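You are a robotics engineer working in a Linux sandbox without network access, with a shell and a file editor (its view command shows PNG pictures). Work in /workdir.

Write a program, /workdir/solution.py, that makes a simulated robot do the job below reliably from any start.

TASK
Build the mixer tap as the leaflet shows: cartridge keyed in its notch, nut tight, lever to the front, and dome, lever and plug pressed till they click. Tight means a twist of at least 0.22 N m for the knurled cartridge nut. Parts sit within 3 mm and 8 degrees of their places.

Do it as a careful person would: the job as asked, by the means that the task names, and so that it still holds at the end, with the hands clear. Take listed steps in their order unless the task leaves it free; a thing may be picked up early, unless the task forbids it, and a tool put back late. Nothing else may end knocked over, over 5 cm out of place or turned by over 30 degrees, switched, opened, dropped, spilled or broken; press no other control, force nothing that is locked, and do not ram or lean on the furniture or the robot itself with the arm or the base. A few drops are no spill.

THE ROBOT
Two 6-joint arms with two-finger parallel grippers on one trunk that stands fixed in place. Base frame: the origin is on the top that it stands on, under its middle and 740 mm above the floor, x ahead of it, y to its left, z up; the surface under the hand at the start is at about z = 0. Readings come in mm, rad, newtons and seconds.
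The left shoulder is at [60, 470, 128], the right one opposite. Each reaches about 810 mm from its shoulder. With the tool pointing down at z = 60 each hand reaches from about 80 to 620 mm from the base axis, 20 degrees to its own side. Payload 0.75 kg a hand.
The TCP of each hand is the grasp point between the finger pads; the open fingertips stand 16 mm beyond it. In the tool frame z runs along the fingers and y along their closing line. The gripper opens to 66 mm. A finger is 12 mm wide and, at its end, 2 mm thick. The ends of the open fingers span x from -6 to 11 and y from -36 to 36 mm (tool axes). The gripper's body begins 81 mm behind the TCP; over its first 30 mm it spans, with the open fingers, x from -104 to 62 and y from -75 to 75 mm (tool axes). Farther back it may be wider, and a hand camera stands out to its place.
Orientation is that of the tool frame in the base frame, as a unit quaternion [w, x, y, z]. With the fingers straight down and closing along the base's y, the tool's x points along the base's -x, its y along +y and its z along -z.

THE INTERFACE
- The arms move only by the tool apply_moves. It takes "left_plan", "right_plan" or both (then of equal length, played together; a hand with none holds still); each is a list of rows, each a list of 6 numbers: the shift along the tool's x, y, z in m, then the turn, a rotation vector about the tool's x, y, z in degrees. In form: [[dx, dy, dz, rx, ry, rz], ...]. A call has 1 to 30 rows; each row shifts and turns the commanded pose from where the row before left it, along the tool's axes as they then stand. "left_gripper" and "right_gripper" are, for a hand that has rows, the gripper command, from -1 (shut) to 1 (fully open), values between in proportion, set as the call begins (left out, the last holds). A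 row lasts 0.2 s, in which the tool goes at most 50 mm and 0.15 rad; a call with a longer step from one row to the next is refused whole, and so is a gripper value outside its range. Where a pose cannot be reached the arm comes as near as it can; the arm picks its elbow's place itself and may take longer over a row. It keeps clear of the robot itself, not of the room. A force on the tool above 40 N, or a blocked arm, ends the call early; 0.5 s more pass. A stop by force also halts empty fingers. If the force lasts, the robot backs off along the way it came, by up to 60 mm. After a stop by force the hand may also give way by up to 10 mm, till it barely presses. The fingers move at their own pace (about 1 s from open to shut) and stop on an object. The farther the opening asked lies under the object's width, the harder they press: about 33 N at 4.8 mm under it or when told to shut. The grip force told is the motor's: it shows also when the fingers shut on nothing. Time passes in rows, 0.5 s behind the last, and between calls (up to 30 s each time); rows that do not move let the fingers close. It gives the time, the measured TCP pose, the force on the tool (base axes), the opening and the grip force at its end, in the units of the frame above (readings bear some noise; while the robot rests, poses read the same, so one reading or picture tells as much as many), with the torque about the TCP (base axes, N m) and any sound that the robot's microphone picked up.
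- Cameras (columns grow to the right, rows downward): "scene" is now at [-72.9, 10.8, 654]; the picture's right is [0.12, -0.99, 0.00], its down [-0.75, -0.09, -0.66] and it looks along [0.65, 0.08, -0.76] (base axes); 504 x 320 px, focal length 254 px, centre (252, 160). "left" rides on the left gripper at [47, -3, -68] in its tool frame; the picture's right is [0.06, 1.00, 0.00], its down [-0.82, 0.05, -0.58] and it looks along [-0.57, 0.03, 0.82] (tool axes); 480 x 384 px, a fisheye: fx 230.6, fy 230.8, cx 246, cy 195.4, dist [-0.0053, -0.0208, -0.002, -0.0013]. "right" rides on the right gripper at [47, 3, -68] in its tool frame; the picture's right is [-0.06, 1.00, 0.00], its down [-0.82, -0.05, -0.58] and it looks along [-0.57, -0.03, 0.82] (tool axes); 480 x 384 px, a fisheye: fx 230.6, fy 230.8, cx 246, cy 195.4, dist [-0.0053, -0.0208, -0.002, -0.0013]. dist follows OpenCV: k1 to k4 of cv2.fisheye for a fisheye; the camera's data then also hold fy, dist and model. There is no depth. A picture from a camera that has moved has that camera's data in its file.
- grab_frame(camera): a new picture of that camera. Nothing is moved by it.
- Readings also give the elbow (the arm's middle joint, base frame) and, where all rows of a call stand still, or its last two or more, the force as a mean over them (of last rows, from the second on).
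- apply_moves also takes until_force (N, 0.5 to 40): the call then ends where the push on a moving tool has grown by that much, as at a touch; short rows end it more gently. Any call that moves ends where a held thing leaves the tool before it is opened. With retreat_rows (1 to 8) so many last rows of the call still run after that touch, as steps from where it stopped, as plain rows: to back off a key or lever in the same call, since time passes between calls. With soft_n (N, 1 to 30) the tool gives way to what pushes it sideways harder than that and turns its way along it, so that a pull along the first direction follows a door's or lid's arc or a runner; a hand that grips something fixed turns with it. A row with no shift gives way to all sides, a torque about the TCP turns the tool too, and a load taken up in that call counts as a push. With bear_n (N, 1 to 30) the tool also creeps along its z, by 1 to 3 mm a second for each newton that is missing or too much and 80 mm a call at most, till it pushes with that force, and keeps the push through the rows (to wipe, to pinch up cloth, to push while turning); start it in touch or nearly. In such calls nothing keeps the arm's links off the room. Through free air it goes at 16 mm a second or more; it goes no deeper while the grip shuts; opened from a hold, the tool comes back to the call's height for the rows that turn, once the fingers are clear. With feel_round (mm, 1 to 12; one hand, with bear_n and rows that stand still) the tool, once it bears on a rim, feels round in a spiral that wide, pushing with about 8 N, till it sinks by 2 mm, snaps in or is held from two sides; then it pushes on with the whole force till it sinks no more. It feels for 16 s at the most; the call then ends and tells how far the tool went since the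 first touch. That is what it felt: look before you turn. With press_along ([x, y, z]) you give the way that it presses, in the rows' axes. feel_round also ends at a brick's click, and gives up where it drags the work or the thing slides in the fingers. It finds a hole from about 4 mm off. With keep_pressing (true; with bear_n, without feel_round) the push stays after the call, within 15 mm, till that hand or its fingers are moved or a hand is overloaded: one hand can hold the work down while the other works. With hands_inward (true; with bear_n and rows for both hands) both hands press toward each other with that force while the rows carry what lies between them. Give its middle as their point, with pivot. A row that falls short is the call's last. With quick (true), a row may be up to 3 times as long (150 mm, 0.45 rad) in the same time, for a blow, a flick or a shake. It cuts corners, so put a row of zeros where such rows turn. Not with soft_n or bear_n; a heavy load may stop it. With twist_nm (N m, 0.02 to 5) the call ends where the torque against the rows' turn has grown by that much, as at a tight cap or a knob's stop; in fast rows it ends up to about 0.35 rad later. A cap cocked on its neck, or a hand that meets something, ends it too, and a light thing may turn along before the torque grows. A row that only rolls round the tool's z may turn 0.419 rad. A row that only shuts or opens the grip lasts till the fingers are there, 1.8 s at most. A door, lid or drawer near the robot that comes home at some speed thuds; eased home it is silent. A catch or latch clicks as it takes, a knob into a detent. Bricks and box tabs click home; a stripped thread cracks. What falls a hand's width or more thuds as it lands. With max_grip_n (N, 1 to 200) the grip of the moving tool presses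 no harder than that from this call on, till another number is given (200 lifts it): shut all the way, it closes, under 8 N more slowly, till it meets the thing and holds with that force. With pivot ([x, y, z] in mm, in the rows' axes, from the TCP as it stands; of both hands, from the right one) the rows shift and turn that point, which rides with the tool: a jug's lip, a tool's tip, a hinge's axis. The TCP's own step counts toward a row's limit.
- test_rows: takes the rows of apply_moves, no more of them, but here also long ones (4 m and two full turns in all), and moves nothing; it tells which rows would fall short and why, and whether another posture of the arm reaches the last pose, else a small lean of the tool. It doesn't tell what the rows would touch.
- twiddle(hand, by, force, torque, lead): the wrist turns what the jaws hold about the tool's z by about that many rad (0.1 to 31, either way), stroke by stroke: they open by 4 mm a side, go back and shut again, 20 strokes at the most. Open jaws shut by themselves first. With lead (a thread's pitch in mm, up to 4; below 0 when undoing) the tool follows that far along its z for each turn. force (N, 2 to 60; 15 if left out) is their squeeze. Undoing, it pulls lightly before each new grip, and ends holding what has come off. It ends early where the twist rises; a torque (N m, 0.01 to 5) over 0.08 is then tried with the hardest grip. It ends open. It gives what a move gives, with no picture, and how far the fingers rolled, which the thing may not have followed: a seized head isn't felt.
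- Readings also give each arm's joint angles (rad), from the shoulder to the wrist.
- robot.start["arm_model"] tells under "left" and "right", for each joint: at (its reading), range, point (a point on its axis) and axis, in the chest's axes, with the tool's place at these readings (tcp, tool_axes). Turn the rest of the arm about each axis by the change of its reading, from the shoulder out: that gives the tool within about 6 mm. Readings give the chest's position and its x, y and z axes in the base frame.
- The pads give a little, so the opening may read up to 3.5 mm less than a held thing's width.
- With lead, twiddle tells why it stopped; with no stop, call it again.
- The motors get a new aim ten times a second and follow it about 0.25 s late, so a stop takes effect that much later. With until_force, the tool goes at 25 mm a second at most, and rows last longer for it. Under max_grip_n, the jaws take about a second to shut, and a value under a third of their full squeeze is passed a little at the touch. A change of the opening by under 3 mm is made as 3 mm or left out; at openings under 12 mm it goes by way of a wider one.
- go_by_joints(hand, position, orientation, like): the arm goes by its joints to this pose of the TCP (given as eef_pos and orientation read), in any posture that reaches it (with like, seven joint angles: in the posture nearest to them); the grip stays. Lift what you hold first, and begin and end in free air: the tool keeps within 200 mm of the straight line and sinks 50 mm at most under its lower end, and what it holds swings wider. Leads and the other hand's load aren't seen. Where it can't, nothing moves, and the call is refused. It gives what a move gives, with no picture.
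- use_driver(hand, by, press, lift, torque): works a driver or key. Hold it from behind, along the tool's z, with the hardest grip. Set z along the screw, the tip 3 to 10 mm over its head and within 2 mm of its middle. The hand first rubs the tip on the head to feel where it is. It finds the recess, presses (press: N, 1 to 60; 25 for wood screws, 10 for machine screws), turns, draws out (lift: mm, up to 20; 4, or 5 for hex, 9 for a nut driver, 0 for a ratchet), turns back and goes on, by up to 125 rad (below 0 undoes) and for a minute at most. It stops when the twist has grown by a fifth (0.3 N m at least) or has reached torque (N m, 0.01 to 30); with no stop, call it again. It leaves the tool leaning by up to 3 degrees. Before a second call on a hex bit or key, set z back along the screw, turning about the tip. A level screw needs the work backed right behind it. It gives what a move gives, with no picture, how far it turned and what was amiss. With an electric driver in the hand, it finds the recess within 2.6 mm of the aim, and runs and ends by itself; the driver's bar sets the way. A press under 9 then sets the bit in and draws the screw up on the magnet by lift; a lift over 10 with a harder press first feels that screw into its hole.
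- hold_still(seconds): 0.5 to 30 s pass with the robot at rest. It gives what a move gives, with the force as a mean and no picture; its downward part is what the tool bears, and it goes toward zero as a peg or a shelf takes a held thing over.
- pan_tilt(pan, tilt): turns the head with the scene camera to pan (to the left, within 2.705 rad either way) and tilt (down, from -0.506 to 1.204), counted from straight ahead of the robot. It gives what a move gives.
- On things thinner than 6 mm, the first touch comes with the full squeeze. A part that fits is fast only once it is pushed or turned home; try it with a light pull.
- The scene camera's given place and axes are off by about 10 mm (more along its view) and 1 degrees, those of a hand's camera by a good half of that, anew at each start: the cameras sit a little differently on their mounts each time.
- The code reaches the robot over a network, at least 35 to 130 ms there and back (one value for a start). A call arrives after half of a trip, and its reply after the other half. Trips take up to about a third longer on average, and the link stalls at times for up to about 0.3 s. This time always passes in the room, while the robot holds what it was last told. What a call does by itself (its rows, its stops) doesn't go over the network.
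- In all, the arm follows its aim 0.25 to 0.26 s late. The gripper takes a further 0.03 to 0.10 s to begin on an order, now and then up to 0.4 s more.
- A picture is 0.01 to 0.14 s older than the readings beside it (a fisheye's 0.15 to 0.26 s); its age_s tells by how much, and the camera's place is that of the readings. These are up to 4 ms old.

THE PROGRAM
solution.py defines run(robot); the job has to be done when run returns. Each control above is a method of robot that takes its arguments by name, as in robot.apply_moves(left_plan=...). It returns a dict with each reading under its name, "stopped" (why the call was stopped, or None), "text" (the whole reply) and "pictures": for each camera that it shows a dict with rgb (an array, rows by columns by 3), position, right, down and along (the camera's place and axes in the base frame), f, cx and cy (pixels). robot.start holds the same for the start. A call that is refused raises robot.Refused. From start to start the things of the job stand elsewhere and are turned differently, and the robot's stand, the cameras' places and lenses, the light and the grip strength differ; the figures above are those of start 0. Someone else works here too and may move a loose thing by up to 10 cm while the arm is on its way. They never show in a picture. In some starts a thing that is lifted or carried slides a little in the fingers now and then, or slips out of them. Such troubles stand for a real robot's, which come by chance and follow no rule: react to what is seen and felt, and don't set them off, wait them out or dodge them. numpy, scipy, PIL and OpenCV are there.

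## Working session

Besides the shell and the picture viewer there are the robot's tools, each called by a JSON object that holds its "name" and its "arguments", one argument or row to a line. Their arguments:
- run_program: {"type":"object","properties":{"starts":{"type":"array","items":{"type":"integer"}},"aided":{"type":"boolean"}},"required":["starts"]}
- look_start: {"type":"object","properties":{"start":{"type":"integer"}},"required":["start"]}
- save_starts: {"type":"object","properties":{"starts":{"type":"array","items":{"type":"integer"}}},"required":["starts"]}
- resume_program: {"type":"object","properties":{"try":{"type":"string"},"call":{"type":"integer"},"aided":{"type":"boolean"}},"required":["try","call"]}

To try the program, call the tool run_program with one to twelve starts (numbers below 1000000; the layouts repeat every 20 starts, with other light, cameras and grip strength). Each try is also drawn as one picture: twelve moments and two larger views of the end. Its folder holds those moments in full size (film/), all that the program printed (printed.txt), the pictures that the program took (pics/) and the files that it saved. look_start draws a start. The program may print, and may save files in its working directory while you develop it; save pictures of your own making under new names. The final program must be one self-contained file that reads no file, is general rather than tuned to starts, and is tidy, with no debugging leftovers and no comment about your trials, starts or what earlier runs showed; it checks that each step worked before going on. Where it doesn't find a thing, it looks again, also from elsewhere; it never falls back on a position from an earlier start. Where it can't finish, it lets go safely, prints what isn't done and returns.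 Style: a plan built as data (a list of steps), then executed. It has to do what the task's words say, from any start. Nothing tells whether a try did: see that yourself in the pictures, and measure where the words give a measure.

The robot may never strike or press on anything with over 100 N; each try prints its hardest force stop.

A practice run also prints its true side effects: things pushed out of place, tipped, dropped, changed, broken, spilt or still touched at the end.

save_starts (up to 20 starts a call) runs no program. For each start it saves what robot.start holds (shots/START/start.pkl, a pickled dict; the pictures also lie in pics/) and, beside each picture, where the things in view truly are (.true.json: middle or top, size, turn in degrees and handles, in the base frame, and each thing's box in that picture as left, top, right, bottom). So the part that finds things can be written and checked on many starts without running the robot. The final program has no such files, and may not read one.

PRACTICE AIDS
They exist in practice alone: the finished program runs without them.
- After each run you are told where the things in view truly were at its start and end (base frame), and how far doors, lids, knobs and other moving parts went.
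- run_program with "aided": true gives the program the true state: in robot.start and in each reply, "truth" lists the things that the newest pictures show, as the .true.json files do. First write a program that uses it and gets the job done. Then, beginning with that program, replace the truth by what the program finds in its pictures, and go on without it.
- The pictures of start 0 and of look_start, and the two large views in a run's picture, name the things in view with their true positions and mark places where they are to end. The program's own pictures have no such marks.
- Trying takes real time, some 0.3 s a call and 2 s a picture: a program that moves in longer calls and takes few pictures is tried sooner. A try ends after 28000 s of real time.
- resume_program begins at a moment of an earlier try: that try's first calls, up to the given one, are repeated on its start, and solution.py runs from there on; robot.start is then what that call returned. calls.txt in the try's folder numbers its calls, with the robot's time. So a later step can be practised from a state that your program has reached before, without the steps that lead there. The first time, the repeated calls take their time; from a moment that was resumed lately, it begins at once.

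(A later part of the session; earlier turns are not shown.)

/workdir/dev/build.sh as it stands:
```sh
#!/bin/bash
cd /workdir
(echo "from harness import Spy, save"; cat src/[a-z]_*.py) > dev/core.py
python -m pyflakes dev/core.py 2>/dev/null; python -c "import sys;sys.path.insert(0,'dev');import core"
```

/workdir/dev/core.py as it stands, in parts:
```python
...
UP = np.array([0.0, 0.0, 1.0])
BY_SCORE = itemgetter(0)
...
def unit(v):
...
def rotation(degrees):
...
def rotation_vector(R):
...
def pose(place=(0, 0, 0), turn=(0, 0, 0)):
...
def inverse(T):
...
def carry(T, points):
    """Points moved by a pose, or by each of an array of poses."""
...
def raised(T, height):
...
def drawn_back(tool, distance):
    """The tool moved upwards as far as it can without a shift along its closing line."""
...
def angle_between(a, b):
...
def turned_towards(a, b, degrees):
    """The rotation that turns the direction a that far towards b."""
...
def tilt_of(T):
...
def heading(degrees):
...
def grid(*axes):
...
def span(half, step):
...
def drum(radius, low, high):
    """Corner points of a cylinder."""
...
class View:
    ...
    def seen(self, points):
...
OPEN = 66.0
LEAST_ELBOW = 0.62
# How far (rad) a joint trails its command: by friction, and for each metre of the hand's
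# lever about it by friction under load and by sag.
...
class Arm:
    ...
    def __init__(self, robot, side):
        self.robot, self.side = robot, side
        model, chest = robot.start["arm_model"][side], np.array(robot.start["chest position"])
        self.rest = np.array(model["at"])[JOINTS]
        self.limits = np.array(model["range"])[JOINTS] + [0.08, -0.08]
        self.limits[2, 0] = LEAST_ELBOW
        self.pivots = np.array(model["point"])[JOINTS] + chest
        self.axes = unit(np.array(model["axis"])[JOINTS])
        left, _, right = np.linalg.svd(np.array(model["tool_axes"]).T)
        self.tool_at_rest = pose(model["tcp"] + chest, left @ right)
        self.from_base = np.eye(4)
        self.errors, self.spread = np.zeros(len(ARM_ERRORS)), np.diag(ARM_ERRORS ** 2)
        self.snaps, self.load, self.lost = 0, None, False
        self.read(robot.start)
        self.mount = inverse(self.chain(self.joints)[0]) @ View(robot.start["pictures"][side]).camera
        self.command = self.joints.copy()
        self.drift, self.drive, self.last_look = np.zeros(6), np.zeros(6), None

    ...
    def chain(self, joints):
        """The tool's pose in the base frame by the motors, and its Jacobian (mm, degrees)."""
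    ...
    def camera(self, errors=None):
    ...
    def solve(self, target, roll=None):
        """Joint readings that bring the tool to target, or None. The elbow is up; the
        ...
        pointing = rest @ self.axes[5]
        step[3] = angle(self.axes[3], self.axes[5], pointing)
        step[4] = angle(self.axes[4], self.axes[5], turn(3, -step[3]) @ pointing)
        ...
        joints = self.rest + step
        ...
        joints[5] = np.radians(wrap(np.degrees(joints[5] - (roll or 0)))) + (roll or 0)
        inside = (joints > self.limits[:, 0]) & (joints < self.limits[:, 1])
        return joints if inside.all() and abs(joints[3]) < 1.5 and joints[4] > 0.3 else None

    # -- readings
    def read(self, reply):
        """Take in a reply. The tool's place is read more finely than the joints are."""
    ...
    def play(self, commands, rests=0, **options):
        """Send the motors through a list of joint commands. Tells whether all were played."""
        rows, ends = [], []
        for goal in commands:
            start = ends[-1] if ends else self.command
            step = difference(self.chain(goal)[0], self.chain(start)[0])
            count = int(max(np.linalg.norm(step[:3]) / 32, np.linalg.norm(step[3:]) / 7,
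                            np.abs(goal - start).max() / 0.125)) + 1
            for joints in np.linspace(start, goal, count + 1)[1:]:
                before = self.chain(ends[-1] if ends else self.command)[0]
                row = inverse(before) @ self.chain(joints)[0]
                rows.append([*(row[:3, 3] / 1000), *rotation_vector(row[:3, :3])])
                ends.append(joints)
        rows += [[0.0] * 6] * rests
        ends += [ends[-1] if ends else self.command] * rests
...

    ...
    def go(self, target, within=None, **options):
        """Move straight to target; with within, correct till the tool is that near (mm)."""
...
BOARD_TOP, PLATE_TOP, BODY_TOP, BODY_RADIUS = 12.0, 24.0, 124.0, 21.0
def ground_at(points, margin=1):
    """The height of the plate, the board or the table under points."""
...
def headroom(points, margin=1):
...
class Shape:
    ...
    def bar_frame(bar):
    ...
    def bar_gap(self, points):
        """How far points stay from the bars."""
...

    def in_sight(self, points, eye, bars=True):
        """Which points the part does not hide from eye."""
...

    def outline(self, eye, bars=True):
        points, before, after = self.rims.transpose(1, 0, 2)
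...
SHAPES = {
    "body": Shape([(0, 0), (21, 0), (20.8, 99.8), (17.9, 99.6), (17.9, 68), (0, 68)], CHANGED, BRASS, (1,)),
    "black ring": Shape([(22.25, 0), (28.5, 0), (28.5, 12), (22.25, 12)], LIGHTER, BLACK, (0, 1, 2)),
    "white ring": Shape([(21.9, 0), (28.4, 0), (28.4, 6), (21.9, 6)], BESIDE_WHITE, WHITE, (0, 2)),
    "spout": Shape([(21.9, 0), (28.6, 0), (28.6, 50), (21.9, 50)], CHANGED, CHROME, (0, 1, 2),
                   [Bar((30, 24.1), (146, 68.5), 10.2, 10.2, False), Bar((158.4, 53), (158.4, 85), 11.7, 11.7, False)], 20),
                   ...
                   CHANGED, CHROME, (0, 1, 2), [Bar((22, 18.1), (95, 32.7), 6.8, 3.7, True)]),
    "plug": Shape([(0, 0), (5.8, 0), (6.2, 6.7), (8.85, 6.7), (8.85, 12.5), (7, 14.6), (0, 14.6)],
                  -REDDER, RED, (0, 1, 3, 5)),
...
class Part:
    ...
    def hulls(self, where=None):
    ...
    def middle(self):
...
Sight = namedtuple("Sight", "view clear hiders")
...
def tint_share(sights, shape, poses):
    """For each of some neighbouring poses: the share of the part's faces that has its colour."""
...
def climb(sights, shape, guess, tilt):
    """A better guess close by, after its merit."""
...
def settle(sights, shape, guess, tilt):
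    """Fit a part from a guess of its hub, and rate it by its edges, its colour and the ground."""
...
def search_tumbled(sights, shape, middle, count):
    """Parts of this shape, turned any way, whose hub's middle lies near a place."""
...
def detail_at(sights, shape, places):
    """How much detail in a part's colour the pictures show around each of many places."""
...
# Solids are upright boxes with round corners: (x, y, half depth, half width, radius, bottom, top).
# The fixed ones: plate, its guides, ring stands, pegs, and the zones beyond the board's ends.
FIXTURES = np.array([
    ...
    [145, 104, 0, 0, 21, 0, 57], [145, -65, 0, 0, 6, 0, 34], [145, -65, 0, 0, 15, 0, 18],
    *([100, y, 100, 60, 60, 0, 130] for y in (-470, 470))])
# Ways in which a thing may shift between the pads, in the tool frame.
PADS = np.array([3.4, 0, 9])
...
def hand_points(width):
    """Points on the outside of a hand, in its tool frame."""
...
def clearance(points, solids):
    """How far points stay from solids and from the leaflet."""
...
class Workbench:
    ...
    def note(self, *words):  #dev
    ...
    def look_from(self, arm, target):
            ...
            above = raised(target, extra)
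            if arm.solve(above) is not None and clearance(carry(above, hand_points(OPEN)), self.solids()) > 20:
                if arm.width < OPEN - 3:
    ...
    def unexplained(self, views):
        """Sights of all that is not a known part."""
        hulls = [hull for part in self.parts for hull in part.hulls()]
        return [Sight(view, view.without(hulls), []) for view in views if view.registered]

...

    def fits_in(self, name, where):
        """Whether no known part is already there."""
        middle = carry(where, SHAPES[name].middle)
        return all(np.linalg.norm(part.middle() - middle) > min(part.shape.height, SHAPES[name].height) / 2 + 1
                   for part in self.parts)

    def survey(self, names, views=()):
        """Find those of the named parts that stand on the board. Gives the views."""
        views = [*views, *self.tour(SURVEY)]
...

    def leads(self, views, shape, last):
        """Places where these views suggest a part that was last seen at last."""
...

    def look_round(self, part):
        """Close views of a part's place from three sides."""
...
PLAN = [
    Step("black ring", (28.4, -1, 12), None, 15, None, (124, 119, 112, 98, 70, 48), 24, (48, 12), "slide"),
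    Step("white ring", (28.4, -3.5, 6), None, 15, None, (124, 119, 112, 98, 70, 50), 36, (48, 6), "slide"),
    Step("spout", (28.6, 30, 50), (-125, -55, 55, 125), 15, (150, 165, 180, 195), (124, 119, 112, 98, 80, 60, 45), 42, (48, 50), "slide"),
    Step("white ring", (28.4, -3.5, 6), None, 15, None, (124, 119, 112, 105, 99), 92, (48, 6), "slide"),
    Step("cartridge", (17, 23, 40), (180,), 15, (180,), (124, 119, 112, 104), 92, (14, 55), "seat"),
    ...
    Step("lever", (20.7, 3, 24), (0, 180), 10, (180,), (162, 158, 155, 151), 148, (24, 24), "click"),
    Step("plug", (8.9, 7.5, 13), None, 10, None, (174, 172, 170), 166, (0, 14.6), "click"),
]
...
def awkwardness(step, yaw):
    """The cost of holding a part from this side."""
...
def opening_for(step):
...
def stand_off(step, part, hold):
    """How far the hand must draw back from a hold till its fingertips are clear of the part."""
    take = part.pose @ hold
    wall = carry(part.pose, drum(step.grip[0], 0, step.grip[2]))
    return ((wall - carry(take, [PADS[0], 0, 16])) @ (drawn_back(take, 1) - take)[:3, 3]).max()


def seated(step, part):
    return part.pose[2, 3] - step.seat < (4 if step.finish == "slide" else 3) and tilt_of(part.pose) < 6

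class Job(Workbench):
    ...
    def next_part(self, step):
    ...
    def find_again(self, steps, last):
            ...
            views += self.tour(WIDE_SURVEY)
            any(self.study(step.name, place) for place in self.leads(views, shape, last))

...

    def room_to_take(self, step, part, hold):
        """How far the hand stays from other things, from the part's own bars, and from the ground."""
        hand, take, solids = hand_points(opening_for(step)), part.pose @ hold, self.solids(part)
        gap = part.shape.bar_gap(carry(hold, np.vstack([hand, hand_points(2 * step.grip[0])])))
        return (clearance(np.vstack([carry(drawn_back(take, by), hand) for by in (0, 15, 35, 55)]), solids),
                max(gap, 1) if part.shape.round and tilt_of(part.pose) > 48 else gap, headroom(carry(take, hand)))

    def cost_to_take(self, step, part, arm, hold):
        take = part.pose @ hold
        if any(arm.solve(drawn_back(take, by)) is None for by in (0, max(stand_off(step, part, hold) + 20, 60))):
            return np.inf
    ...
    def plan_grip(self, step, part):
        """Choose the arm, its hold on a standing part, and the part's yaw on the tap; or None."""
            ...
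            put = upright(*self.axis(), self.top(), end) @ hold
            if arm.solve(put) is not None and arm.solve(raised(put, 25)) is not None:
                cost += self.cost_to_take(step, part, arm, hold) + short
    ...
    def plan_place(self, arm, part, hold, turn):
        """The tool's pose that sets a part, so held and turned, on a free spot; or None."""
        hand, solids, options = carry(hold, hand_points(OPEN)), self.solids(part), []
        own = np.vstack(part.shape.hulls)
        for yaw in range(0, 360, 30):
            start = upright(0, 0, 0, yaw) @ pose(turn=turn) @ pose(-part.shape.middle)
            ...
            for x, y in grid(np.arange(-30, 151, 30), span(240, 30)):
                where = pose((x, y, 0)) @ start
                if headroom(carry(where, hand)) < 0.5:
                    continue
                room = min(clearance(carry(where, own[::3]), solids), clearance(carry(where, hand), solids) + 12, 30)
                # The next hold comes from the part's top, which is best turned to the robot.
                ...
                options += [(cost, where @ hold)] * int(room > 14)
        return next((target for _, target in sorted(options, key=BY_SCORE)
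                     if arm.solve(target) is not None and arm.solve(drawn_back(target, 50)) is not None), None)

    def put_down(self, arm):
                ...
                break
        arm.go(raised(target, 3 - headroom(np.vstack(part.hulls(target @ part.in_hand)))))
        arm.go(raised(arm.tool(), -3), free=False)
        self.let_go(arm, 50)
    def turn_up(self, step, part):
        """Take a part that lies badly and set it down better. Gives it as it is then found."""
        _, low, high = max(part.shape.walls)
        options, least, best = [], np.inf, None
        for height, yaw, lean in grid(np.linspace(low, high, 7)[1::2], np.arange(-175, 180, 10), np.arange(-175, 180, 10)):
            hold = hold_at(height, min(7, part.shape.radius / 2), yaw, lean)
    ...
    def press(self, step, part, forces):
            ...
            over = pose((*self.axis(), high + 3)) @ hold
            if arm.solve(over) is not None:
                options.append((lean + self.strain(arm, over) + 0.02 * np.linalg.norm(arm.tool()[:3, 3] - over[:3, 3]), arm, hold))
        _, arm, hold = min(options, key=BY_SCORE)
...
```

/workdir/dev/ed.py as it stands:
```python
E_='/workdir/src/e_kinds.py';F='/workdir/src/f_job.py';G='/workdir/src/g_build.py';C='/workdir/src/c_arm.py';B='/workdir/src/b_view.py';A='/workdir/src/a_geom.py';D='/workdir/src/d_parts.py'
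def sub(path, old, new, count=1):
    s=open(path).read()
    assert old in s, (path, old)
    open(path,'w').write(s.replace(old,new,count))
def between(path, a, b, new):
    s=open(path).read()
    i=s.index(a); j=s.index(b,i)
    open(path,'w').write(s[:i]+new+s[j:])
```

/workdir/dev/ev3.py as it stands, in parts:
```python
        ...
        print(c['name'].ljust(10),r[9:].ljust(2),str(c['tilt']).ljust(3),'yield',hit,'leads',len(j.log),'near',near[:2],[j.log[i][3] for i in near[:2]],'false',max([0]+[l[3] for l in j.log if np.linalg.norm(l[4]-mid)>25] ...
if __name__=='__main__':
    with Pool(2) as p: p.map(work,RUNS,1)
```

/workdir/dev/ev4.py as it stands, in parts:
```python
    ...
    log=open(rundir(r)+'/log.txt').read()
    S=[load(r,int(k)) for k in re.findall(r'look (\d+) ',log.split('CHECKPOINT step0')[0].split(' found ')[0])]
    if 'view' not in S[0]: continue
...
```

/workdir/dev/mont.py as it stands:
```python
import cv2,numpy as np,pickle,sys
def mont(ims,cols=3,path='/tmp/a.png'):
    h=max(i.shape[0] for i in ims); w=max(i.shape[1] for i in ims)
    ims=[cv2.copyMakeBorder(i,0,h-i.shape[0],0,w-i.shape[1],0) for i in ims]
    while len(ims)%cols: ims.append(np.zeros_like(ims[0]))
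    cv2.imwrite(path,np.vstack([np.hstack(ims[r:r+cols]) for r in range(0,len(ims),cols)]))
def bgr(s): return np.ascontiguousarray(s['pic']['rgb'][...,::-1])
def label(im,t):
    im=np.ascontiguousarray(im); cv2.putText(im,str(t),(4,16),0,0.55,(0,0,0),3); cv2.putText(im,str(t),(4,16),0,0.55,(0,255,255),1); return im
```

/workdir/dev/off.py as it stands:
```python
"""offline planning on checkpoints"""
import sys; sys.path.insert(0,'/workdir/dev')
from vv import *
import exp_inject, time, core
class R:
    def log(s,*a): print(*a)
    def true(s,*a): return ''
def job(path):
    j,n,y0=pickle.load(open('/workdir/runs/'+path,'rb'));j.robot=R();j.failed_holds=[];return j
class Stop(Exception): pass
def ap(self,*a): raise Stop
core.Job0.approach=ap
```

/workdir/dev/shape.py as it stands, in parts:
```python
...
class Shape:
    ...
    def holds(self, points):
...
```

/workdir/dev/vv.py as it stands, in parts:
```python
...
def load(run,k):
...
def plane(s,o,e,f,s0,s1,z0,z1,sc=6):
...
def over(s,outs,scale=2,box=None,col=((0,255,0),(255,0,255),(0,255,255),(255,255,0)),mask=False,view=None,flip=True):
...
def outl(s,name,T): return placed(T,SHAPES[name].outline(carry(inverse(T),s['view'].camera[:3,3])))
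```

```bash
cd /workdir; cat > /tmp/e.py <<'E'
import sys; sys.path.insert(0,'/workdir/dev')
from ed import *
# rows never too long
between(C,'''        rows, ends = [], []
        for goal in commands:''','''        rows += [[0.0] * 6] * rests''','''        rows, ends = [], []
        for goal in commands:
            start = ends[-1] if ends else self.command
            speeds = np.array([self.chain(joints)[1] @ (goal - start) for joints in np.linspace(start, goal, 5)])
            shift, turn = np.linalg.norm(speeds.reshape(-1, 2, 3), axis=-1).max(0)
            count = int(max(shift / 34, turn / 7.3, np.abs(goal - start).max() / 0.125)) + 1
            for joints in np.linspace(start, goal, count + 1)[1:]:
                before = self.chain(ends[-1] if ends else self.command)[0]
                row = inverse(before) @ self.chain(joints)[0]
                rows.append([*(row[:3, 3] / 1000), *rotation_vector(row[:3, :3])])
                ends.append(joints)
''')
sub(C,'''        inside = (joints > self.limits[:, 0]) & (joints < self.limits[:, 1])
        return joints if inside.all() and abs(joints[3]) < 1.5 and joints[4] > 0.3 else None
''','''        return joints if self.leeway(joints) > 0 else None

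    def leeway(self, joints):
        return min(*(joints - self.limits[:, 0]), *(self.limits[:, 1] - joints))

    def reaches(self, *targets):
        """Whether the tool gets to these poses with some leeway."""
        return all(joints is not None and self.leeway(joints) > 0.05 for joints in map(self.solve, targets))
''')
sub(C,'''        self.limits[2, 0] = LEAST_ELBOW
''','''        self.limits[2:5] = np.clip(self.limits[2:5], *np.transpose(SAFE_RANGES)[..., None])
''')
sub(C,'''LEAST_ELBOW = 0.62
''','''SAFE_RANGES = [(0.6, 3.1), (-1.5, 1.5), (0.27, 2.2)]  # of the elbow and the wrist's first two joints
''')
sub(G,'''        if any(arm.solve(drawn_back(take, by)) is None for by in (0, max(stand_off(step, part, hold) + 20, 60))):''',
'''        if not arm.reaches(take, drawn_back(take, max(stand_off(step, part, hold) + 20, 60))):''')
sub(G,'''            if arm.solve(put) is not None and arm.solve(raised(put, 25)) is not None:''','''            if arm.reaches(put, raised(put, 25)):''')
sub(G,'''        return next((target for _, target in sorted(options, key=BY_SCORE)
                     if arm.solve(target) is not None and arm.solve(drawn_back(target, 50)) is not None), None)''',
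'''        targets = (target for _, target in sorted(options, key=BY_SCORE))
        return next((target for target in targets if arm.reaches(target, drawn_back(target, 50))), None)''')
sub(G,'''            if arm.solve(over) is not None:
                options.append((lean''','''            if arm.reaches(over):
                options.append((lean''')
sub(F,'''            if arm.solve(above) is not None and clearance''','''            if arm.reaches(above) and clearance''')
# fixtures
sub(F,'''    *([100, y, 100, 60, 60, 0, 130] for y in (-470, 470))])''','''    [100, 470, 100, 60, 60, 0, 130], [118, -460, 185, 140, 0, 0, 38]])''')
sub(F,"pegs, and the zones beyond the board's ends.","pegs, and the laundry beyond the board's ends.")
sub(F,'''# Ways in which''','''STRIPE = grid([-57, -46], [-53, 53], [PLATE_TOP - 2, PLATE_TOP + 1])
# Ways in which''')
sub(F,'''        hulls = [hull for part in self.parts for hull in part.hulls()]
        return [Sight(''','''        hulls = [STRIPE] + [hull for part in self.parts for hull in part.hulls()]
        return [Sight(''')
between(F,'    def fits_in(','    def survey(','''    def fits_in(self, name, where):
        """Whether no known part is already there."""
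        shape = SHAPES[name]
        waist = carry(where, drum(shape.radius - 1.5, 0.4 * shape.height, 0.55 * shape.height))
        return all(np.linalg.norm(part.middle() - carry(where, shape.middle)) > min(part.shape.height, shape.height) / 2 + 1
                   and part.shape.holds(carry(inverse(part.pose), waist)).mean() < 0.3 for part in self.parts)

''')
between(E_,'    def in_sight(','    def outline(','''    def holds(self, points, bars=True):
        """Which points lie within the part."""
        rows = np.clip(4 * points[..., 2] + 20.5, 0, 439).astype(int)
        inside = self.filled[rows, np.minimum(4 * np.hypot(points[..., 0], points[..., 1]) + 0.5, 199).astype(int)] > 0
        for bar in self.bars if bars else ():
            a, b, axes = self.bar_frame(bar)
            local = (points - a) @ np.linalg.inv(np.vstack([b - a, axes]))
            inside |= (np.abs(local[..., 0] - 0.5) < 0.5) & ((local[..., 1:] ** 2).sum(-1) < 0.85)
        return inside

    def in_sight(self, points, eye, bars=True):
        """Which points the part does not hide from eye."""
        rays = points[:, None] + unit(eye - points)[:, None] * np.r_[1.5:30:1.5, 30:170:4][:, None]
        return ~self.holds(rays, bars).any(1)

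''')
between(F,'    def leads(','    def look_round(','''    def leads(self, views, name, last):
        """Places where these views suggest a part that was last seen at last."""
        shape, sights, finds, given = SHAPES[name], self.unexplained(views), [], []
        places = grid(np.arange(-310, 290, 6 * shape.pace), span(400, 6 * shape.pace), [0])
        places[:, 2] = ground_at(places) + shape.radius / 2 + shape.height / 4 + 6
        merits = detail_at(sights, shape, places) * np.exp(-np.linalg.norm((places - last)[:, :2], axis=1) / 300)
        for rank, k in enumerate(np.argsort(-merits)[:120]):
            finds += [find for find in search_tumbled(sights, shape, places[k], 2)[:1] if self.fits_in(name, find.pose)]
            finds.sort(key=BY_SCORE)
            self.note("   lead", places[k], round(merits[k], 3), *[(round(float(f.merit), 2), carry(f.pose, shape.middle), round(tilt_of(f.pose))) for f in finds[-1:]])  #dev
            if finds and finds[-1].merit > max(0.5 - 0.008 * rank, 0.28) and len(given) < 10:
                lead = carry(finds.pop().pose, shape.middle)
                if all(np.linalg.norm(lead - other) > 12 for other in given):
                    given.append(lead)
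                    yield lead

''')
sub(G,"self.leads(views, shape, last)","self.leads(views, step.name, last)")
# ground
between(G,'    def room_to_take(','    def cost_to_take','''    def room_to_take(self, step, part, hold):
        """How far the hand stays from other things, from the part's own bars, and from the ground."""
        hand, take, solids = hand_points(opening_for(step)), part.pose @ hold, self.solids(part)
        closing = np.vstack([hand, hand_points(2 * step.grip[0])])
        gap = part.shape.bar_gap(carry(hold, closing))
        return (clearance(np.vstack([carry(drawn_back(take, by), hand) for by in (0, 15, 35, 55)]), solids),
                max(gap, 1) if part.shape.round and tilt_of(part.pose) > 48 else gap, headroom(carry(take, closing)))

''')
sub(G,'''            take = part.pose @ hold
            if tilt_of(take) > 124:
                cost = 0.8 * (180 - tilt_of(take)) + 40 * abs(take[2, 1]) + 0.3 * awkwardness(step, yaw) \\
                    + 0.5 * abs(height - part.shape.height / 2)
''','''            take = part.pose @ hold
            if tilt_of(take) > 122:
                short = np.clip(1 - headroom(carry(take, hand)), 0, 3)
                hold = inverse(part.pose) @ drawn_back(take, short)
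                cost = 0.8 * (180 - tilt_of(take)) + 40 * abs(take[2, 1]) + 0.3 * awkwardness(step, yaw) \\
                    + 0.5 * abs(height - part.shape.height / 2) + 2 * short
''')
sub(G,'''        options, least, best = [], np.inf, None
        for height''','''        hand, options, least, best = hand_points(2 * step.grip[0]), [], np.inf, None
        for height''')
sub(G,'''        hand, solids, options = carry(hold, hand_points(OPEN)), self.solids(part), []
        own = np.vstack(part.shape.hulls)
''','''        hand = carry(hold, hand_points(min(2 * part.shape.radius + 12, OPEN)))
        own, solids, options = np.vstack(part.shape.hulls), self.solids(part), []
''')
sub(G,'''                where = pose((x, y, 0)) @ start
                if headroom(carry(where, hand)) < 0.5:
                    continue
''','''                short = max(0.5 - headroom(carry(start, hand) + [x, y, 0]), 0)
                if short > 3:
                    continue
                where = pose((x, y, short)) @ start
''')
sub(G,"+ 8 * where[0, 2] - room \\","+ 8 * where[0, 2] + 5 * short - room \\")
sub(G,'''        arm.go(raised(target, 3 - headroom(np.vstack(part.hulls(target @ part.in_hand)))))
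''','''        carried = np.vstack([hand_points(arm.width) + [0, 0, 0.5], *part.hulls(part.in_hand)])
        arm.go(raised(target, 3 - headroom(carry(target, carried))))
''')
E
python /tmp/e.py && bash dev/build.sh; cat > dev/syn.py <<'E'
"""Which resting poses can be taken?"""
import sys; sys.path.insert(0,'/workdir/dev')
from off import *
from multiprocessing import Pool
cv2.setNumThreads(1)
def resting(name,kind,rng):
    sh=SHAPES[name];own=np.vstack(sh.hulls)
    R={'up':turned_towards(sh.down,-UP,angle_between(sh.down,-UP)),'side':rotation((90*rng.choice([-1,1]),0,0))@rotation((0,0,rng.uniform(0,360)*sh.round)),
       'over':rotation((0,-7*(name=='lever'),0))@rotation((180,0,0))}[kind]
    return pose(turn=rotation((0,0,rng.uniform(0,360)))@R)@pose(-sh.middle),own
def work(a):
    run,i,kind,seed=a;rng=np.random.default_rng(seed)
    j=job(f'{run}/ck_step{i}.pkl');st=PLAN[i];p=j.next_part(st);log=[];j.note=lambda *a:log.append(a)
    src=p.pose[:2,3].copy()
    for _ in range(200):
        T,own=resting(st.name,kind,rng);xy=src*rng.uniform(0.1,1)+rng.normal(size=2)*55
        T=pose((*xy,0))@T;P=carry(T,own);T=raised(T,-headroom(P));P=carry(T,own)
        g=ground_at(P)
        if g.min()==g.max() and clearance(P,j.solids(p))>0: break
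    p.pose=T;t=time.time();res='grip'
    if j.plan_grip(st,p) is None:
        try: j.turn_up(st,p)
        except Stop: res='turn %d'%log[-1][4]
        except Trouble: res='NONE'
    return st.name,kind,res,p.middle().round(),round(time.time()-t,1)
if __name__=='__main__':
    n=int(sys.argv[1]);jobs=[]
    for i in map(int,sys.argv[2].split(',')):
        for kind in ('up','side','over'):
            if kind=='over' and i in(0,1,2,3,4): continue
            jobs+=[(['038_start13','038_start14'][k%2],i,kind,1000*i+k) for k in range(n)]
    with Pool(2) as pl: out=pl.map(work,jobs,1)
    for key in dict.fromkeys(o[:2] for o in out):
        os_=[o for o in out if o[:2]==key]
        print(key,' '.join(o[2].replace('turn ','t').replace('grip','g')+(str(o[3].astype(int).tolist()).replace(' ','') if o[2]=='NONE' else '') for o in os_),'| max s',max(o[4] for o in os_))
E
time python dev/syn.py 12 0,2,4,5,6,7,8
```

```text
('black ring', 'up') g g g g g g g g g g g g | max s 1.7
('black ring', 'side') t73 t78 t72 t77 t77 t80 t77 t71 t71 t81 t74 t71 | max s 3.5
('spout', 'up') g g g g g g g g g g g g | max s 0.4
('spout', 'side') t123 NONE[148,55,41] t115 t250 NONE[141,-2,41] t120 t114 t129 NONE[134,115,41] t109 NONE[137,52,41] t120 | max s 15.1
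('cartridge', 'up') g g g g g g g g g g g g | max s 2.3
('cartridge', 'side') NONE[-2,-115,29] t134 t85 t82 t103 t111 t114 t144 NONE[-132,34,17] t118 t99 t86 | max s 19.6
('nut', 'up') g g g g g g g g g g g g | max s 0.4
('nut', 'side') t76 t77 t76 t116 t78 t86 t74 t143 t87 t80 t74 t76 | max s 4.5
('nut', 'over') t230 t232 t232 t230 t230 t230 t230 t230 t242 t230 t230 t233 | max s 9.9
('dome', 'up') g g g g g g g g g g g g | max s 0.5
('dome', 'side') t85 t77 t85 t81 t78 t115 t78 t84 t79 t89 t80 t86 | max s 3.0
('dome', 'over') t232 t232 t232 t232 t232 t234 t232 t232 t232 t232 t232 t232 | max s 3.2
('lever', 'up') g g g g g g g g g g g g | max s 1.5
('lever', 'side') t219 t112 t136 NONE[128,-82,33] t118 t212 NONE[94,-4,33] t254 t222 t198 NONE[86,13,33] t112 | max s 17.1
('lever', 'over') t269 t246 t252 t283 t254 t245 t260 t258 t246 t301 t261 t252 | max s 10.1
('plug', 'up') g g g g g g g g g g g g | max s 4.3
('plug', 'side') t87 t92 t92 t102 t86 t95 t86 NONE[-39,87,21] t85 NONE[-108,28,9] t97 t176 | max s 20.2
('plug', 'over') t235 t235 t235 t238 t235 t235 t237 t248 t235 t246 t235 t237 | max s 13.4
real	4m53.671s
user	9m11.703s
sys	0m24.775s
```

```bash
cd /workdir; cat > /tmp/t.py <<'E'
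import sys; sys.path.insert(0,'/workdir/dev')
from off import *
j=job('038_start10/ck_found1_2.pkl');j.parts=[p for p in j.parts if p.name!='lever']
views=[load('038_start10',k)['view'] for k in list(range(161,171))+list(range(174,188))]
log=[];j.note=lambda *a:log.append(a);t=time.time()
for l in j.leads(views,'lever',np.array([10,-3,190.])):
    print(len(log),l,log[-1][-1],round(time.time()-t))
    if len(log)>40: break
E
python /tmp/t.py; cat > /tmp/t2.py <<'E'
import sys; sys.path.insert(0,'/workdir/dev')
from vv import *
import re
log=open('/workdir/runs/038_start14/log.txt').read()
ks=[int(k) for k in re.findall(r'look (\d+) ',log[:log.index('study plug 3 [ 179.89')])[-3:]]+[int(k) for k in re.findall(r'look (\d+) spot plug',log)[-4:]]
ims=[]
for k in ks:
    s=load('038_start14',k);T=[p for n,p in s['parts'] if n=='plug']
    ims.append(label(cv2.resize(over(s,[outl(s,'plug',t) for t in T],5,([179,-302,9],32)),(320,320)),k))
mont(ims,4)
E
python /tmp/t2.py
```

```text
11 [277.75  51.09  20.26] (0.42, array([277.75,  51.09,  20.26]), 139) 28
28 [-231.82   19.81   19.74] (0.29, array([-231.82,   19.81,   19.74]), 96) 73
29 [44.24 -1.8  44.01] (0.28, array([44.24, -1.8 , 44.01]), 92) 75
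35 [287.87 -61.06  20.63] (0.28, array([287.87, -61.06,  20.63]), 122) 91
38 [ -69.78 -306.54   22.99] (0.38, array([ -69.78, -306.54,   22.99]), 132) 99
41 [-112.21 -317.08   21.94] (0.71, array([-112.21, -317.08,   21.94]), 36) 107
```

View /tmp/a.png

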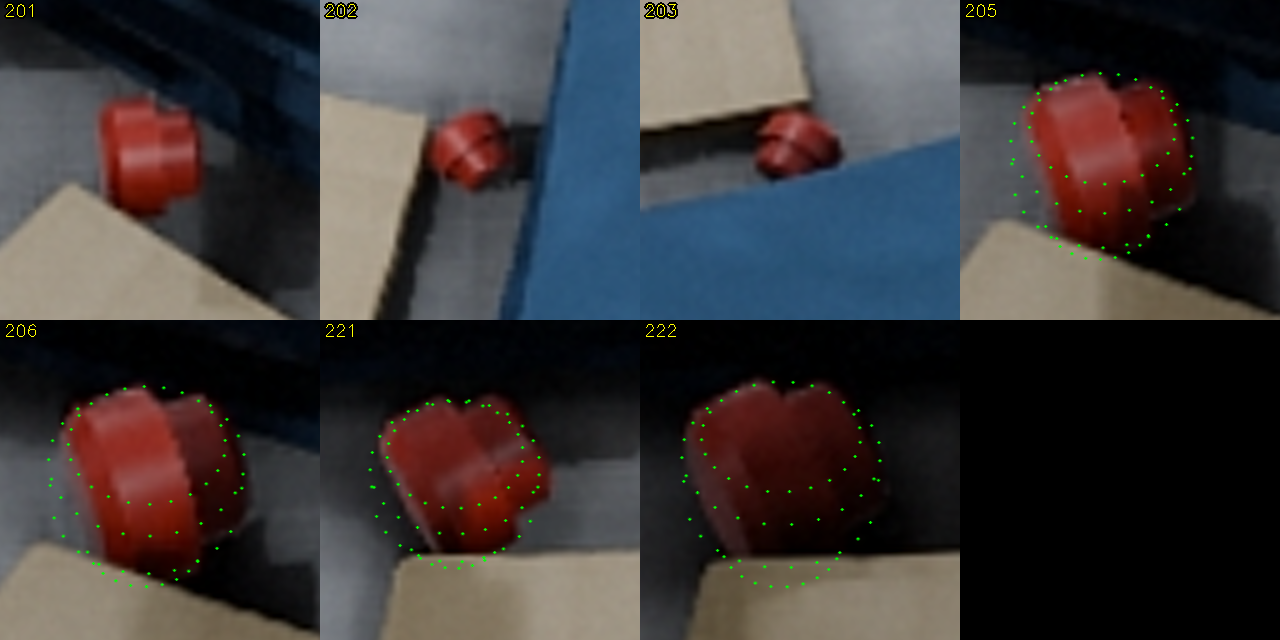

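```bash
cd /workdir; grep -B3 "study plug 3 \[ 1[78][0-9]" runs/038_start14/log.txt | grep "study\|lead" | cut -c1-220; cat > /tmp/t.py <<'E'
import sys; sys.path.insert(0,'/workdir/dev')
from vv import *
import time
S=[load('038_start14',k) for k in (201,202,203)];sh=SHAPES['plug']
ss=[Sight(s['view'],s['view'].clear,[]) for s in S]
for mid in ([179,-302,9],[180,-300,14]):
  for count in (6,20):
    t=time.time();fs=search_tumbled(ss,sh,np.array(mid,float),count)
    print(mid,count,round(time.time()-t,1),[(round(float(f.merit),2),round(f.share,2),round(tilt_of(f.pose))) for f in fs[:8]])
f=[f for f in fs if 70<tilt_of(f.pose)<110][0];print(carry(f.pose,sh.middle),f.share,f.hits,tint_share(ss,sh,f.pose[None]),tint_share(ss,sh,fs[0].pose[None]))
mont([cv2.resize(over(s,[outl(s,'plug',T)],6,([179,-302,9],24)),(288,288)) for T in (fs[0].pose,f.pose) for s in S],3)
E
python /tmp/t.py
```

```text
[737 1042s]    study plug 3 [ 179.89 -300.95    7.  ] tilt 9 [ 0.46  8.74  0.43 37.93  0.43 19.21  0.4  25.25  0.38 27.74] | ERR [ 1.9  2.  -2.3] tilt 90
[806 1137s]    study plug 3 [ 181.61 -301.61    6.31] tilt 13 [  0.54  12.61   0.52  13.68   0.47  17.     0.46 169.84   0.45  30.6 ] | ERR [ 3.7  1.4 -3. ] tilt 90
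[179, -302, 9] 6 2.1 [(0.47, np.float64(0.48), 11), (0.46, np.float64(0.47), 8), (0.44, np.float64(0.45), 7), (0.43, np.float64(0.44), 34), (0.42, np.float64(0.43), 20), (0.37, np.float64(0.4), 25)]
[179, -302, 9] 20 4.1 [(0.47, np.float64(0.48), 11), (0.46, np.float64(0.47), 8), (0.45, np.float64(0.45), 2), (0.44, np.float64(0.45), 142), (0.44, np.float64(0.45), 7), (0.43, np.float64(0.44), 34), (0.42, np.float64(0.43), 28), (0.42, np.float64(0.43), 20)]
[180, -300, 14] 6 2.1 [(0.44, np.float64(0.44), 9), (0.43, np.float64(0.44), 20), (0.43, np.float64(0.43), 35), (0.41, np.float64(0.41), 26), (0.4, np.float64(0.41), 25), (0.36, np.float64(0.39), 25)]
[180, -300, 14] 20 4.0 [(0.47, np.float64(0.47), 143), (0.44, np.float64(0.45), 7), (0.44, np.float64(0.44), 9), (0.43, np.float64(0.43), 35), (0.42, np.float64(0.42), 15), (0.42, np.float64(0.42), 14), (0.42, np.float64(0.42), 13), (0.41, np.float64(0.42), 38)]Traceback (most recent call last):
  File "/tmp/t.py", line 10, in <module>
    f=[f for f in fs if 70<tilt_of(f.pose)<110][0];print(carry(f.pose,sh.middle),f.share,f.hits,tint_share(ss,sh,f.pose[None]),tint_share(ss,sh,fs[0].pose[None]))
      ~~~~~~~~~~~~~~~~~~~~~~~~~~~~~~~~~~~~~~~~~^^^
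IndexError: list index out of range
```

View /tmp/a.png

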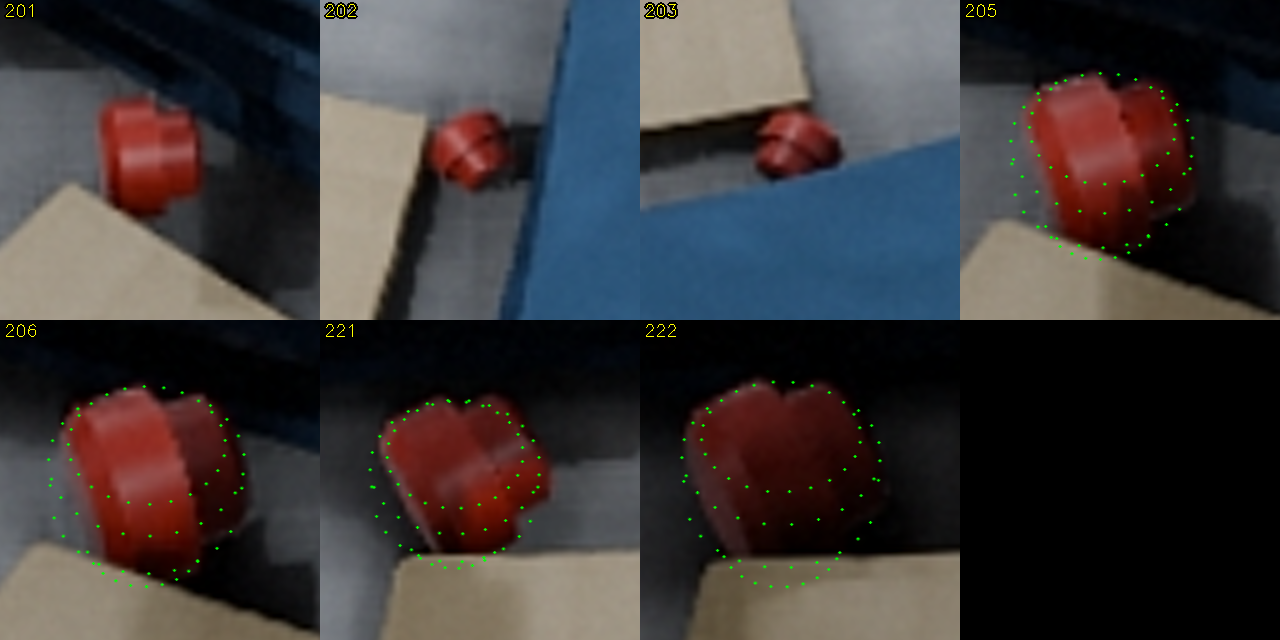

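```bash
cd /workdir; cat > /tmp/t.py <<'E'
import sys; sys.path.insert(0,'/workdir/dev')
from vv import *
import time
S=[load('038_start14',k) for k in (201,202,203)];sh=SHAPES['plug']
ss=[Sight(s['view'],s['view'].clear,[]) for s in S]
mid=np.array([178,-303,9.]);out=[];t=time.time()
for yaw in range(0,360,15):
    T=pose(mid,rotation((0,0,yaw))@rotation((0,90,0)))@pose(-sh.middle)
    m,G=climb(ss,sh,T,12);f=settle(ss,sh,G,12);out.append((f.merit,yaw,m,f))
print(time.time()-t)
out.sort(key=BY_SCORE,reverse=True)
for m,y,c,f in out[:6]: print(round(m,2),y,round(c,2),round(tilt_of(f.pose)),carry(f.pose,sh.middle),f.pose[:3,2])
f0=search_tumbled(ss,sh,mid,6)[0];print(f0.merit,climb(ss,sh,f0.pose,12)[0])
mont([cv2.resize(over(s,[outl(s,'plug',T)],6,([179,-302,9],24)),(288,288)) for T in (f0.pose,out[0][3].pose) for s in S],3)
E
python /tmp/t.py
```

```text
0.9661343097686768
0.49 60 0.32 79 [ 179.56 -299.97    9.3 ] [0.65 0.74 0.18]
0.48 45 0.22 81 [ 179.28 -300.21    9.66] [0.68 0.71 0.15]
0.47 15 0.1 86 [ 179.06 -300.86    9.68] [0.78 0.62 0.07]
0.46 150 0.35 93 [ 179.65 -300.81   10.36] [-0.76  0.65 -0.05]
0.46 165 0.34 93 [ 179.85 -300.62   10.34] [-0.78  0.63 -0.05]
0.45 30 0.17 84 [ 179.03 -300.41    9.69] [0.71 0.7  0.1 ]
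0.4609619630127532 0.8153004593701447
```

View /tmp/a.png

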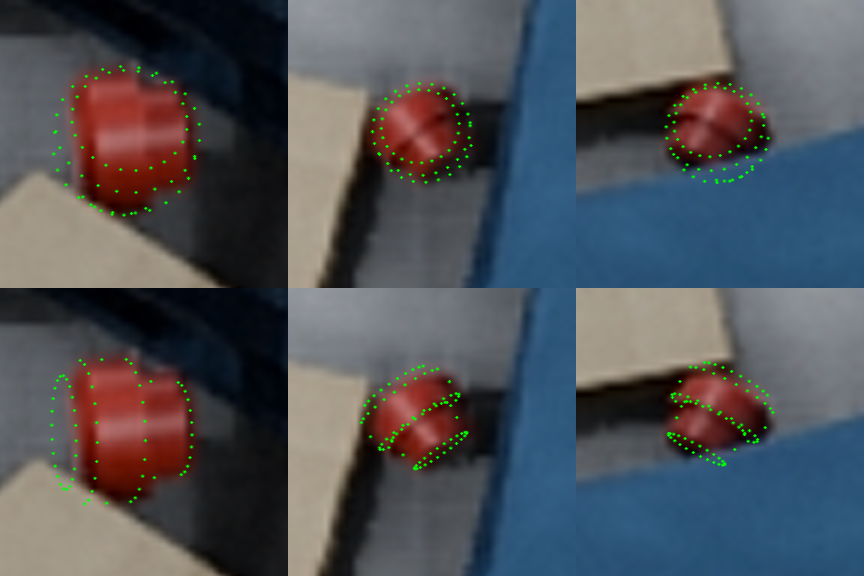

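```bash
cd /workdir; cat > /tmp/t.py <<'E'
import sys; sys.path.insert(0,'/workdir/dev')
from vv import *
from scipy.optimize import minimize
import re
def silhouette(s,T,prof,box,sc=4):
    v=s['view'];m=np.zeros(((box[3]-box[1])*sc,(box[2]-box[0])*sc),np.uint8)
    for piece in prof:
        P=np.vstack([r*heading(np.arange(0,360,8.))+z*UP for r,z in piece])
        u=((v.seen(carry(T,P))-box[:2]+.5)*sc-.5)*16
        cv2.fillConvexPoly(m,cv2.convexHull(u.round().astype(np.int32)),255,cv2.LINE_AA,4)
    return cv2.GaussianBlur(cv2.resize(m,None,fx=1/sc,fy=1/sc,interpolation=cv2.INTER_AREA).astype(np.float32)/255,(0,0),.8)
T0=pose([179.3,-300.5,9],turned_towards(UP,np.array([.68,.73,0]),90))@pose((0,0,-7))
ims=[]
for k in (201,205,206,221,222,202):
    s=load('038_start14',k);eye=s['view'].camera[:3,3];ax=T0[:3,2];e=unit(np.cross(ax,eye-T0[:3,3]))
    ims.append(label(plane(s,T0[:3,3],e,ax,-14,14,-6,22,12),f'{k} {angle_between(ax,unit(eye-carry(T0,[0,0,7]))):.0f}'))
mont(ims,3)
E
python /tmp/t.py
```

```text
(no output)
```

View /tmp/a.png

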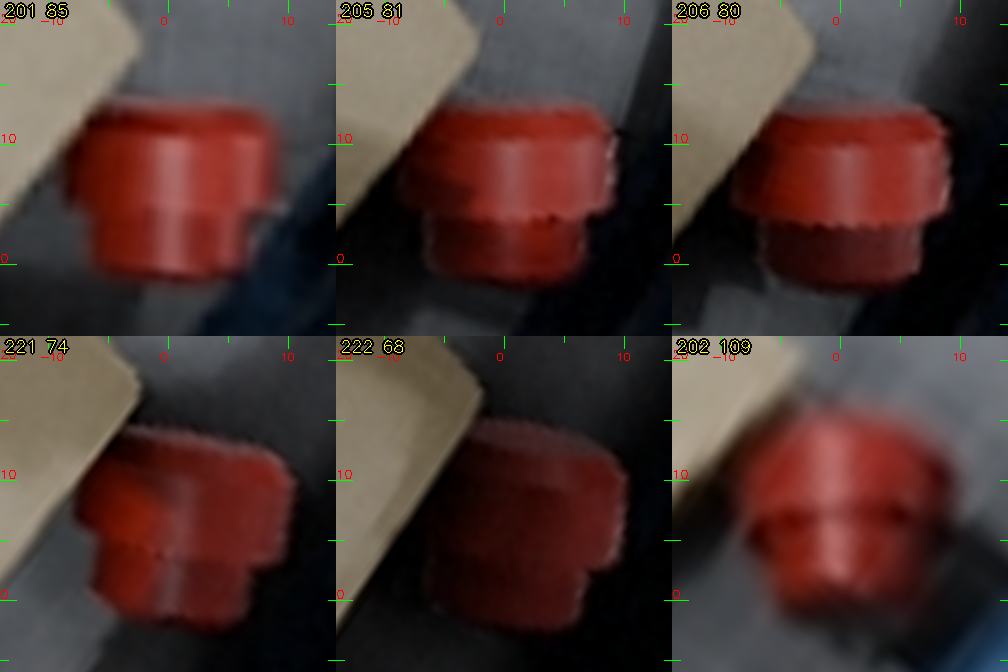

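```bash
cd /workdir; cat dev/cases.py | head -40; cat dev/ev1.py; python - <<'E'
import sys; sys.path.insert(0,'/workdir/dev')
from ed import *
sub(E_,"[(0, 0), (5.8, 0), (6.2, 6.7), (8.85, 6.7), (8.85, 12.5), (7, 14.6), (0, 14.6)]","[(0, 0), (6.2, 0), (6.6, 6), (8.85, 6), (8.85, 11.8), (7, 14), (0, 14)]")
sub(G,"(8.9, 7.5, 13), None, 10, None, (174, 172, 170), 166, (0, 14.6)","(8.9, 7, 12.5), None, 10, None, (174.5, 172.5, 170.5), 166, (0, 14.6)")
E
bash dev/build.sh; cat > /tmp/t.py <<'E'
import sys; sys.path.insert(0,'/workdir/dev')
from vv import *
import time,re
sh=SHAPES['plug']
log=open('/workdir/runs/038_start14/log.txt').read()
for m in re.finditer(r'study plug 3 \[ *(\S+) +(\S+) +(\S+?) *\]',log):
    ks=[int(k) for k in re.findall(r'look (\d+) ',log[:m.start()])[-3:]];mid=np.array(m.groups(),float)
    ss=[Sight(s['view'],s['view'].clear,[]) for s in (load('038_start14',k) for k in ks)]
    for count in (6,150):
        t=time.time();fs=search_tumbled(ss,sh,mid,count)
        print(mid,count,round(time.time()-t,1),[(round(float(f.merit),2),round(tilt_of(f.pose))) for f in fs[:8]],fs[0].pose[:3,2])
E
python /tmp/t.py
```

```text
"""Cases of dropped parts: close views and truth."""
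import sys,re,time; sys.path.insert(0,'/workdir/dev')
from vv import *
from harness import NAMES
from lost import middle
RUNS=['036_start%d'%k for k in (0,1,4,6,12,16)]
def cases(run):
    log=open(rundir(run)+'/log.txt').read()
    k0=int(re.search(r'FINAL SURVEY (\d+)',log)[1])
    st=[(m[1],int(m[2]),np.array(eval(m[3]))) for m in re.finditer(r'STUDY ([a-z ]+) (\d+) (\[.*\])',log)]
    tour=[load(run,k) for k in range(k0,st[0][1])]
    out=[]
    for (name,k,mid),(_,k2,_) in zip(st,st[1:]):
        S=[load(run,j) for j in range(k,k2)]
        ts=[t for s in S+tour for t in s['truth'] if NAMES.get(t['name'])==name]
        y0=tour[0]['y0']
        if not ts or not S: continue
        t=min(ts,key=lambda t:np.linalg.norm(np.array(t['centre'])-[275,y0,0]-mid))
        out.append(dict(run=run,name=name,k=k,mid=mid,S=S,centre=np.array(t['centre'])-[275,y0,0],tilt=t['tilt'],yaw=t['yaw']))
    return tour,out
def wrong(c,T):
    e=np.linalg.norm(middle(c['name'],T)-c['centre']);dt=abs(tilt_of(T)-c['tilt'])
    if 'ring' in c['name']: dt=min(dt,abs(180-tilt_of(T)-c['tilt']))
    return e,dt
def right(c,T):
    e,dt=wrong(c,T);return e<(6 if c['name'] in('spout','lever') else 3.5) and dt<12
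def known(s): return [Part(n,T) for n,T in s['parts']]
import sys; sys.path.insert(0,'/workdir/dev')
from cases import *
from multiprocessing import Pool
cv2.setNumThreads(1)
STALE=[('036_start6',n) for n in('black ring','white ring','cartridge','dome','lever','spout')]+[('036_start4','plug')]
R=pickle.load(open('/workdir/dev/true036.pkl','rb'))
def others(cs,c): return [Part(o['name'],R[o['run'],o['k']]) for o in cs if o is not c and R.get((o['run'],o['k'])) is not None]
def work(r):
    tour,cs=cases(r);res=[]
    for c in cs:
        if (r,c['name']) in STALE or len(sys.argv)>1 and c['name'] not in sys.argv: continue
        sh=SHAPES[c['name']];t0=time.time()
        si=[Sight(s['view'],s['view'].clear,[p for p in known(s) if p.name=='body']+[p for p in others(cs,c) if np.linalg.norm(p.middle()-c['mid'])<120]) for s in c['S']]
        T=R.get((r,c['k']));mid=c['mid'] if T is None else carry(T,sh.middle)+np.random.default_rng(c['k']).uniform(-8,8,3)
        fs=search_tumbled(si,sh,mid,6);t2=time.time()
        ok=[right(c,f.pose) for f in fs]
        good=max([f for f,o in zip(fs,ok) if o],key=lambda f:f.merit,default=None);bad=max([f for f,o in zip(fs,ok) if not o],key=lambda f:f.merit,default=fs[0])
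        print(c['name'].ljust(10),r[9:].ljust(2),str(c['tilt']).ljust(3),'good',good and round(good.merit,2),'bad',round(bad.merit,2),np.round(wrong(c,bad.pose)),round(t2-t0,1),'' if good and good.merit>=bad.merit else '<<<',flush=True)
        res.append(((r,c['k']),good.pose if good else T))
    return res
if __name__=='__main__':
    with Pool(2) as p: R=dict(sum(p.map(work,RUNS,1),[]))
    if len(sys.argv)==1: pickle.dump(R,open('/workdir/dev/true036.pkl','wb'))
[ 121.98 -257.68   18.7 ] 6 2.2 [(0.69, 179), (0.55, 10), (0.55, 10), (0.54, 12), (0.44, 17), (0.39, 24)] [ 0.01  0.01 -1.  ]
[ 121.98 -257.68   18.7 ] 150 6.4 [(0.7, 177), (0.7, 178), (0.7, 177), (0.69, 177), (0.69, 179), (0.69, 178), (0.69, 179), (0.69, 176)] [ 0.05  0.01 -1.  ]
[ 179.89 -300.95    7.  ] 6 2.0 [(0.44, 163), (0.44, 8), (0.43, 27), (0.41, 35), (0.41, 22), (0.4, 166)] [ 0.27  0.12 -0.96]
[ 179.89 -300.95    7.  ] 150 6.3 [(0.49, 82), (0.48, 82), (0.47, 94), (0.46, 142), (0.46, 147), (0.46, 11), (0.45, 112), (0.45, 136)] [0.7  0.7  0.14]
[ 181.61 -301.61    6.31] 6 2.0 [(0.53, 13), (0.51, 18), (0.47, 168), (0.47, 165), (0.45, 166), (0.42, 155)] [-0.22  0.    0.98]
[ 181.61 -301.61    6.31] 150 6.9 [(0.59, 91), (0.57, 90), (0.57, 91), (0.57, 88), (0.56, 88), (0.55, 90), (0.53, 13), (0.52, 9)] [ 0.82  0.57 -0.02]
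```

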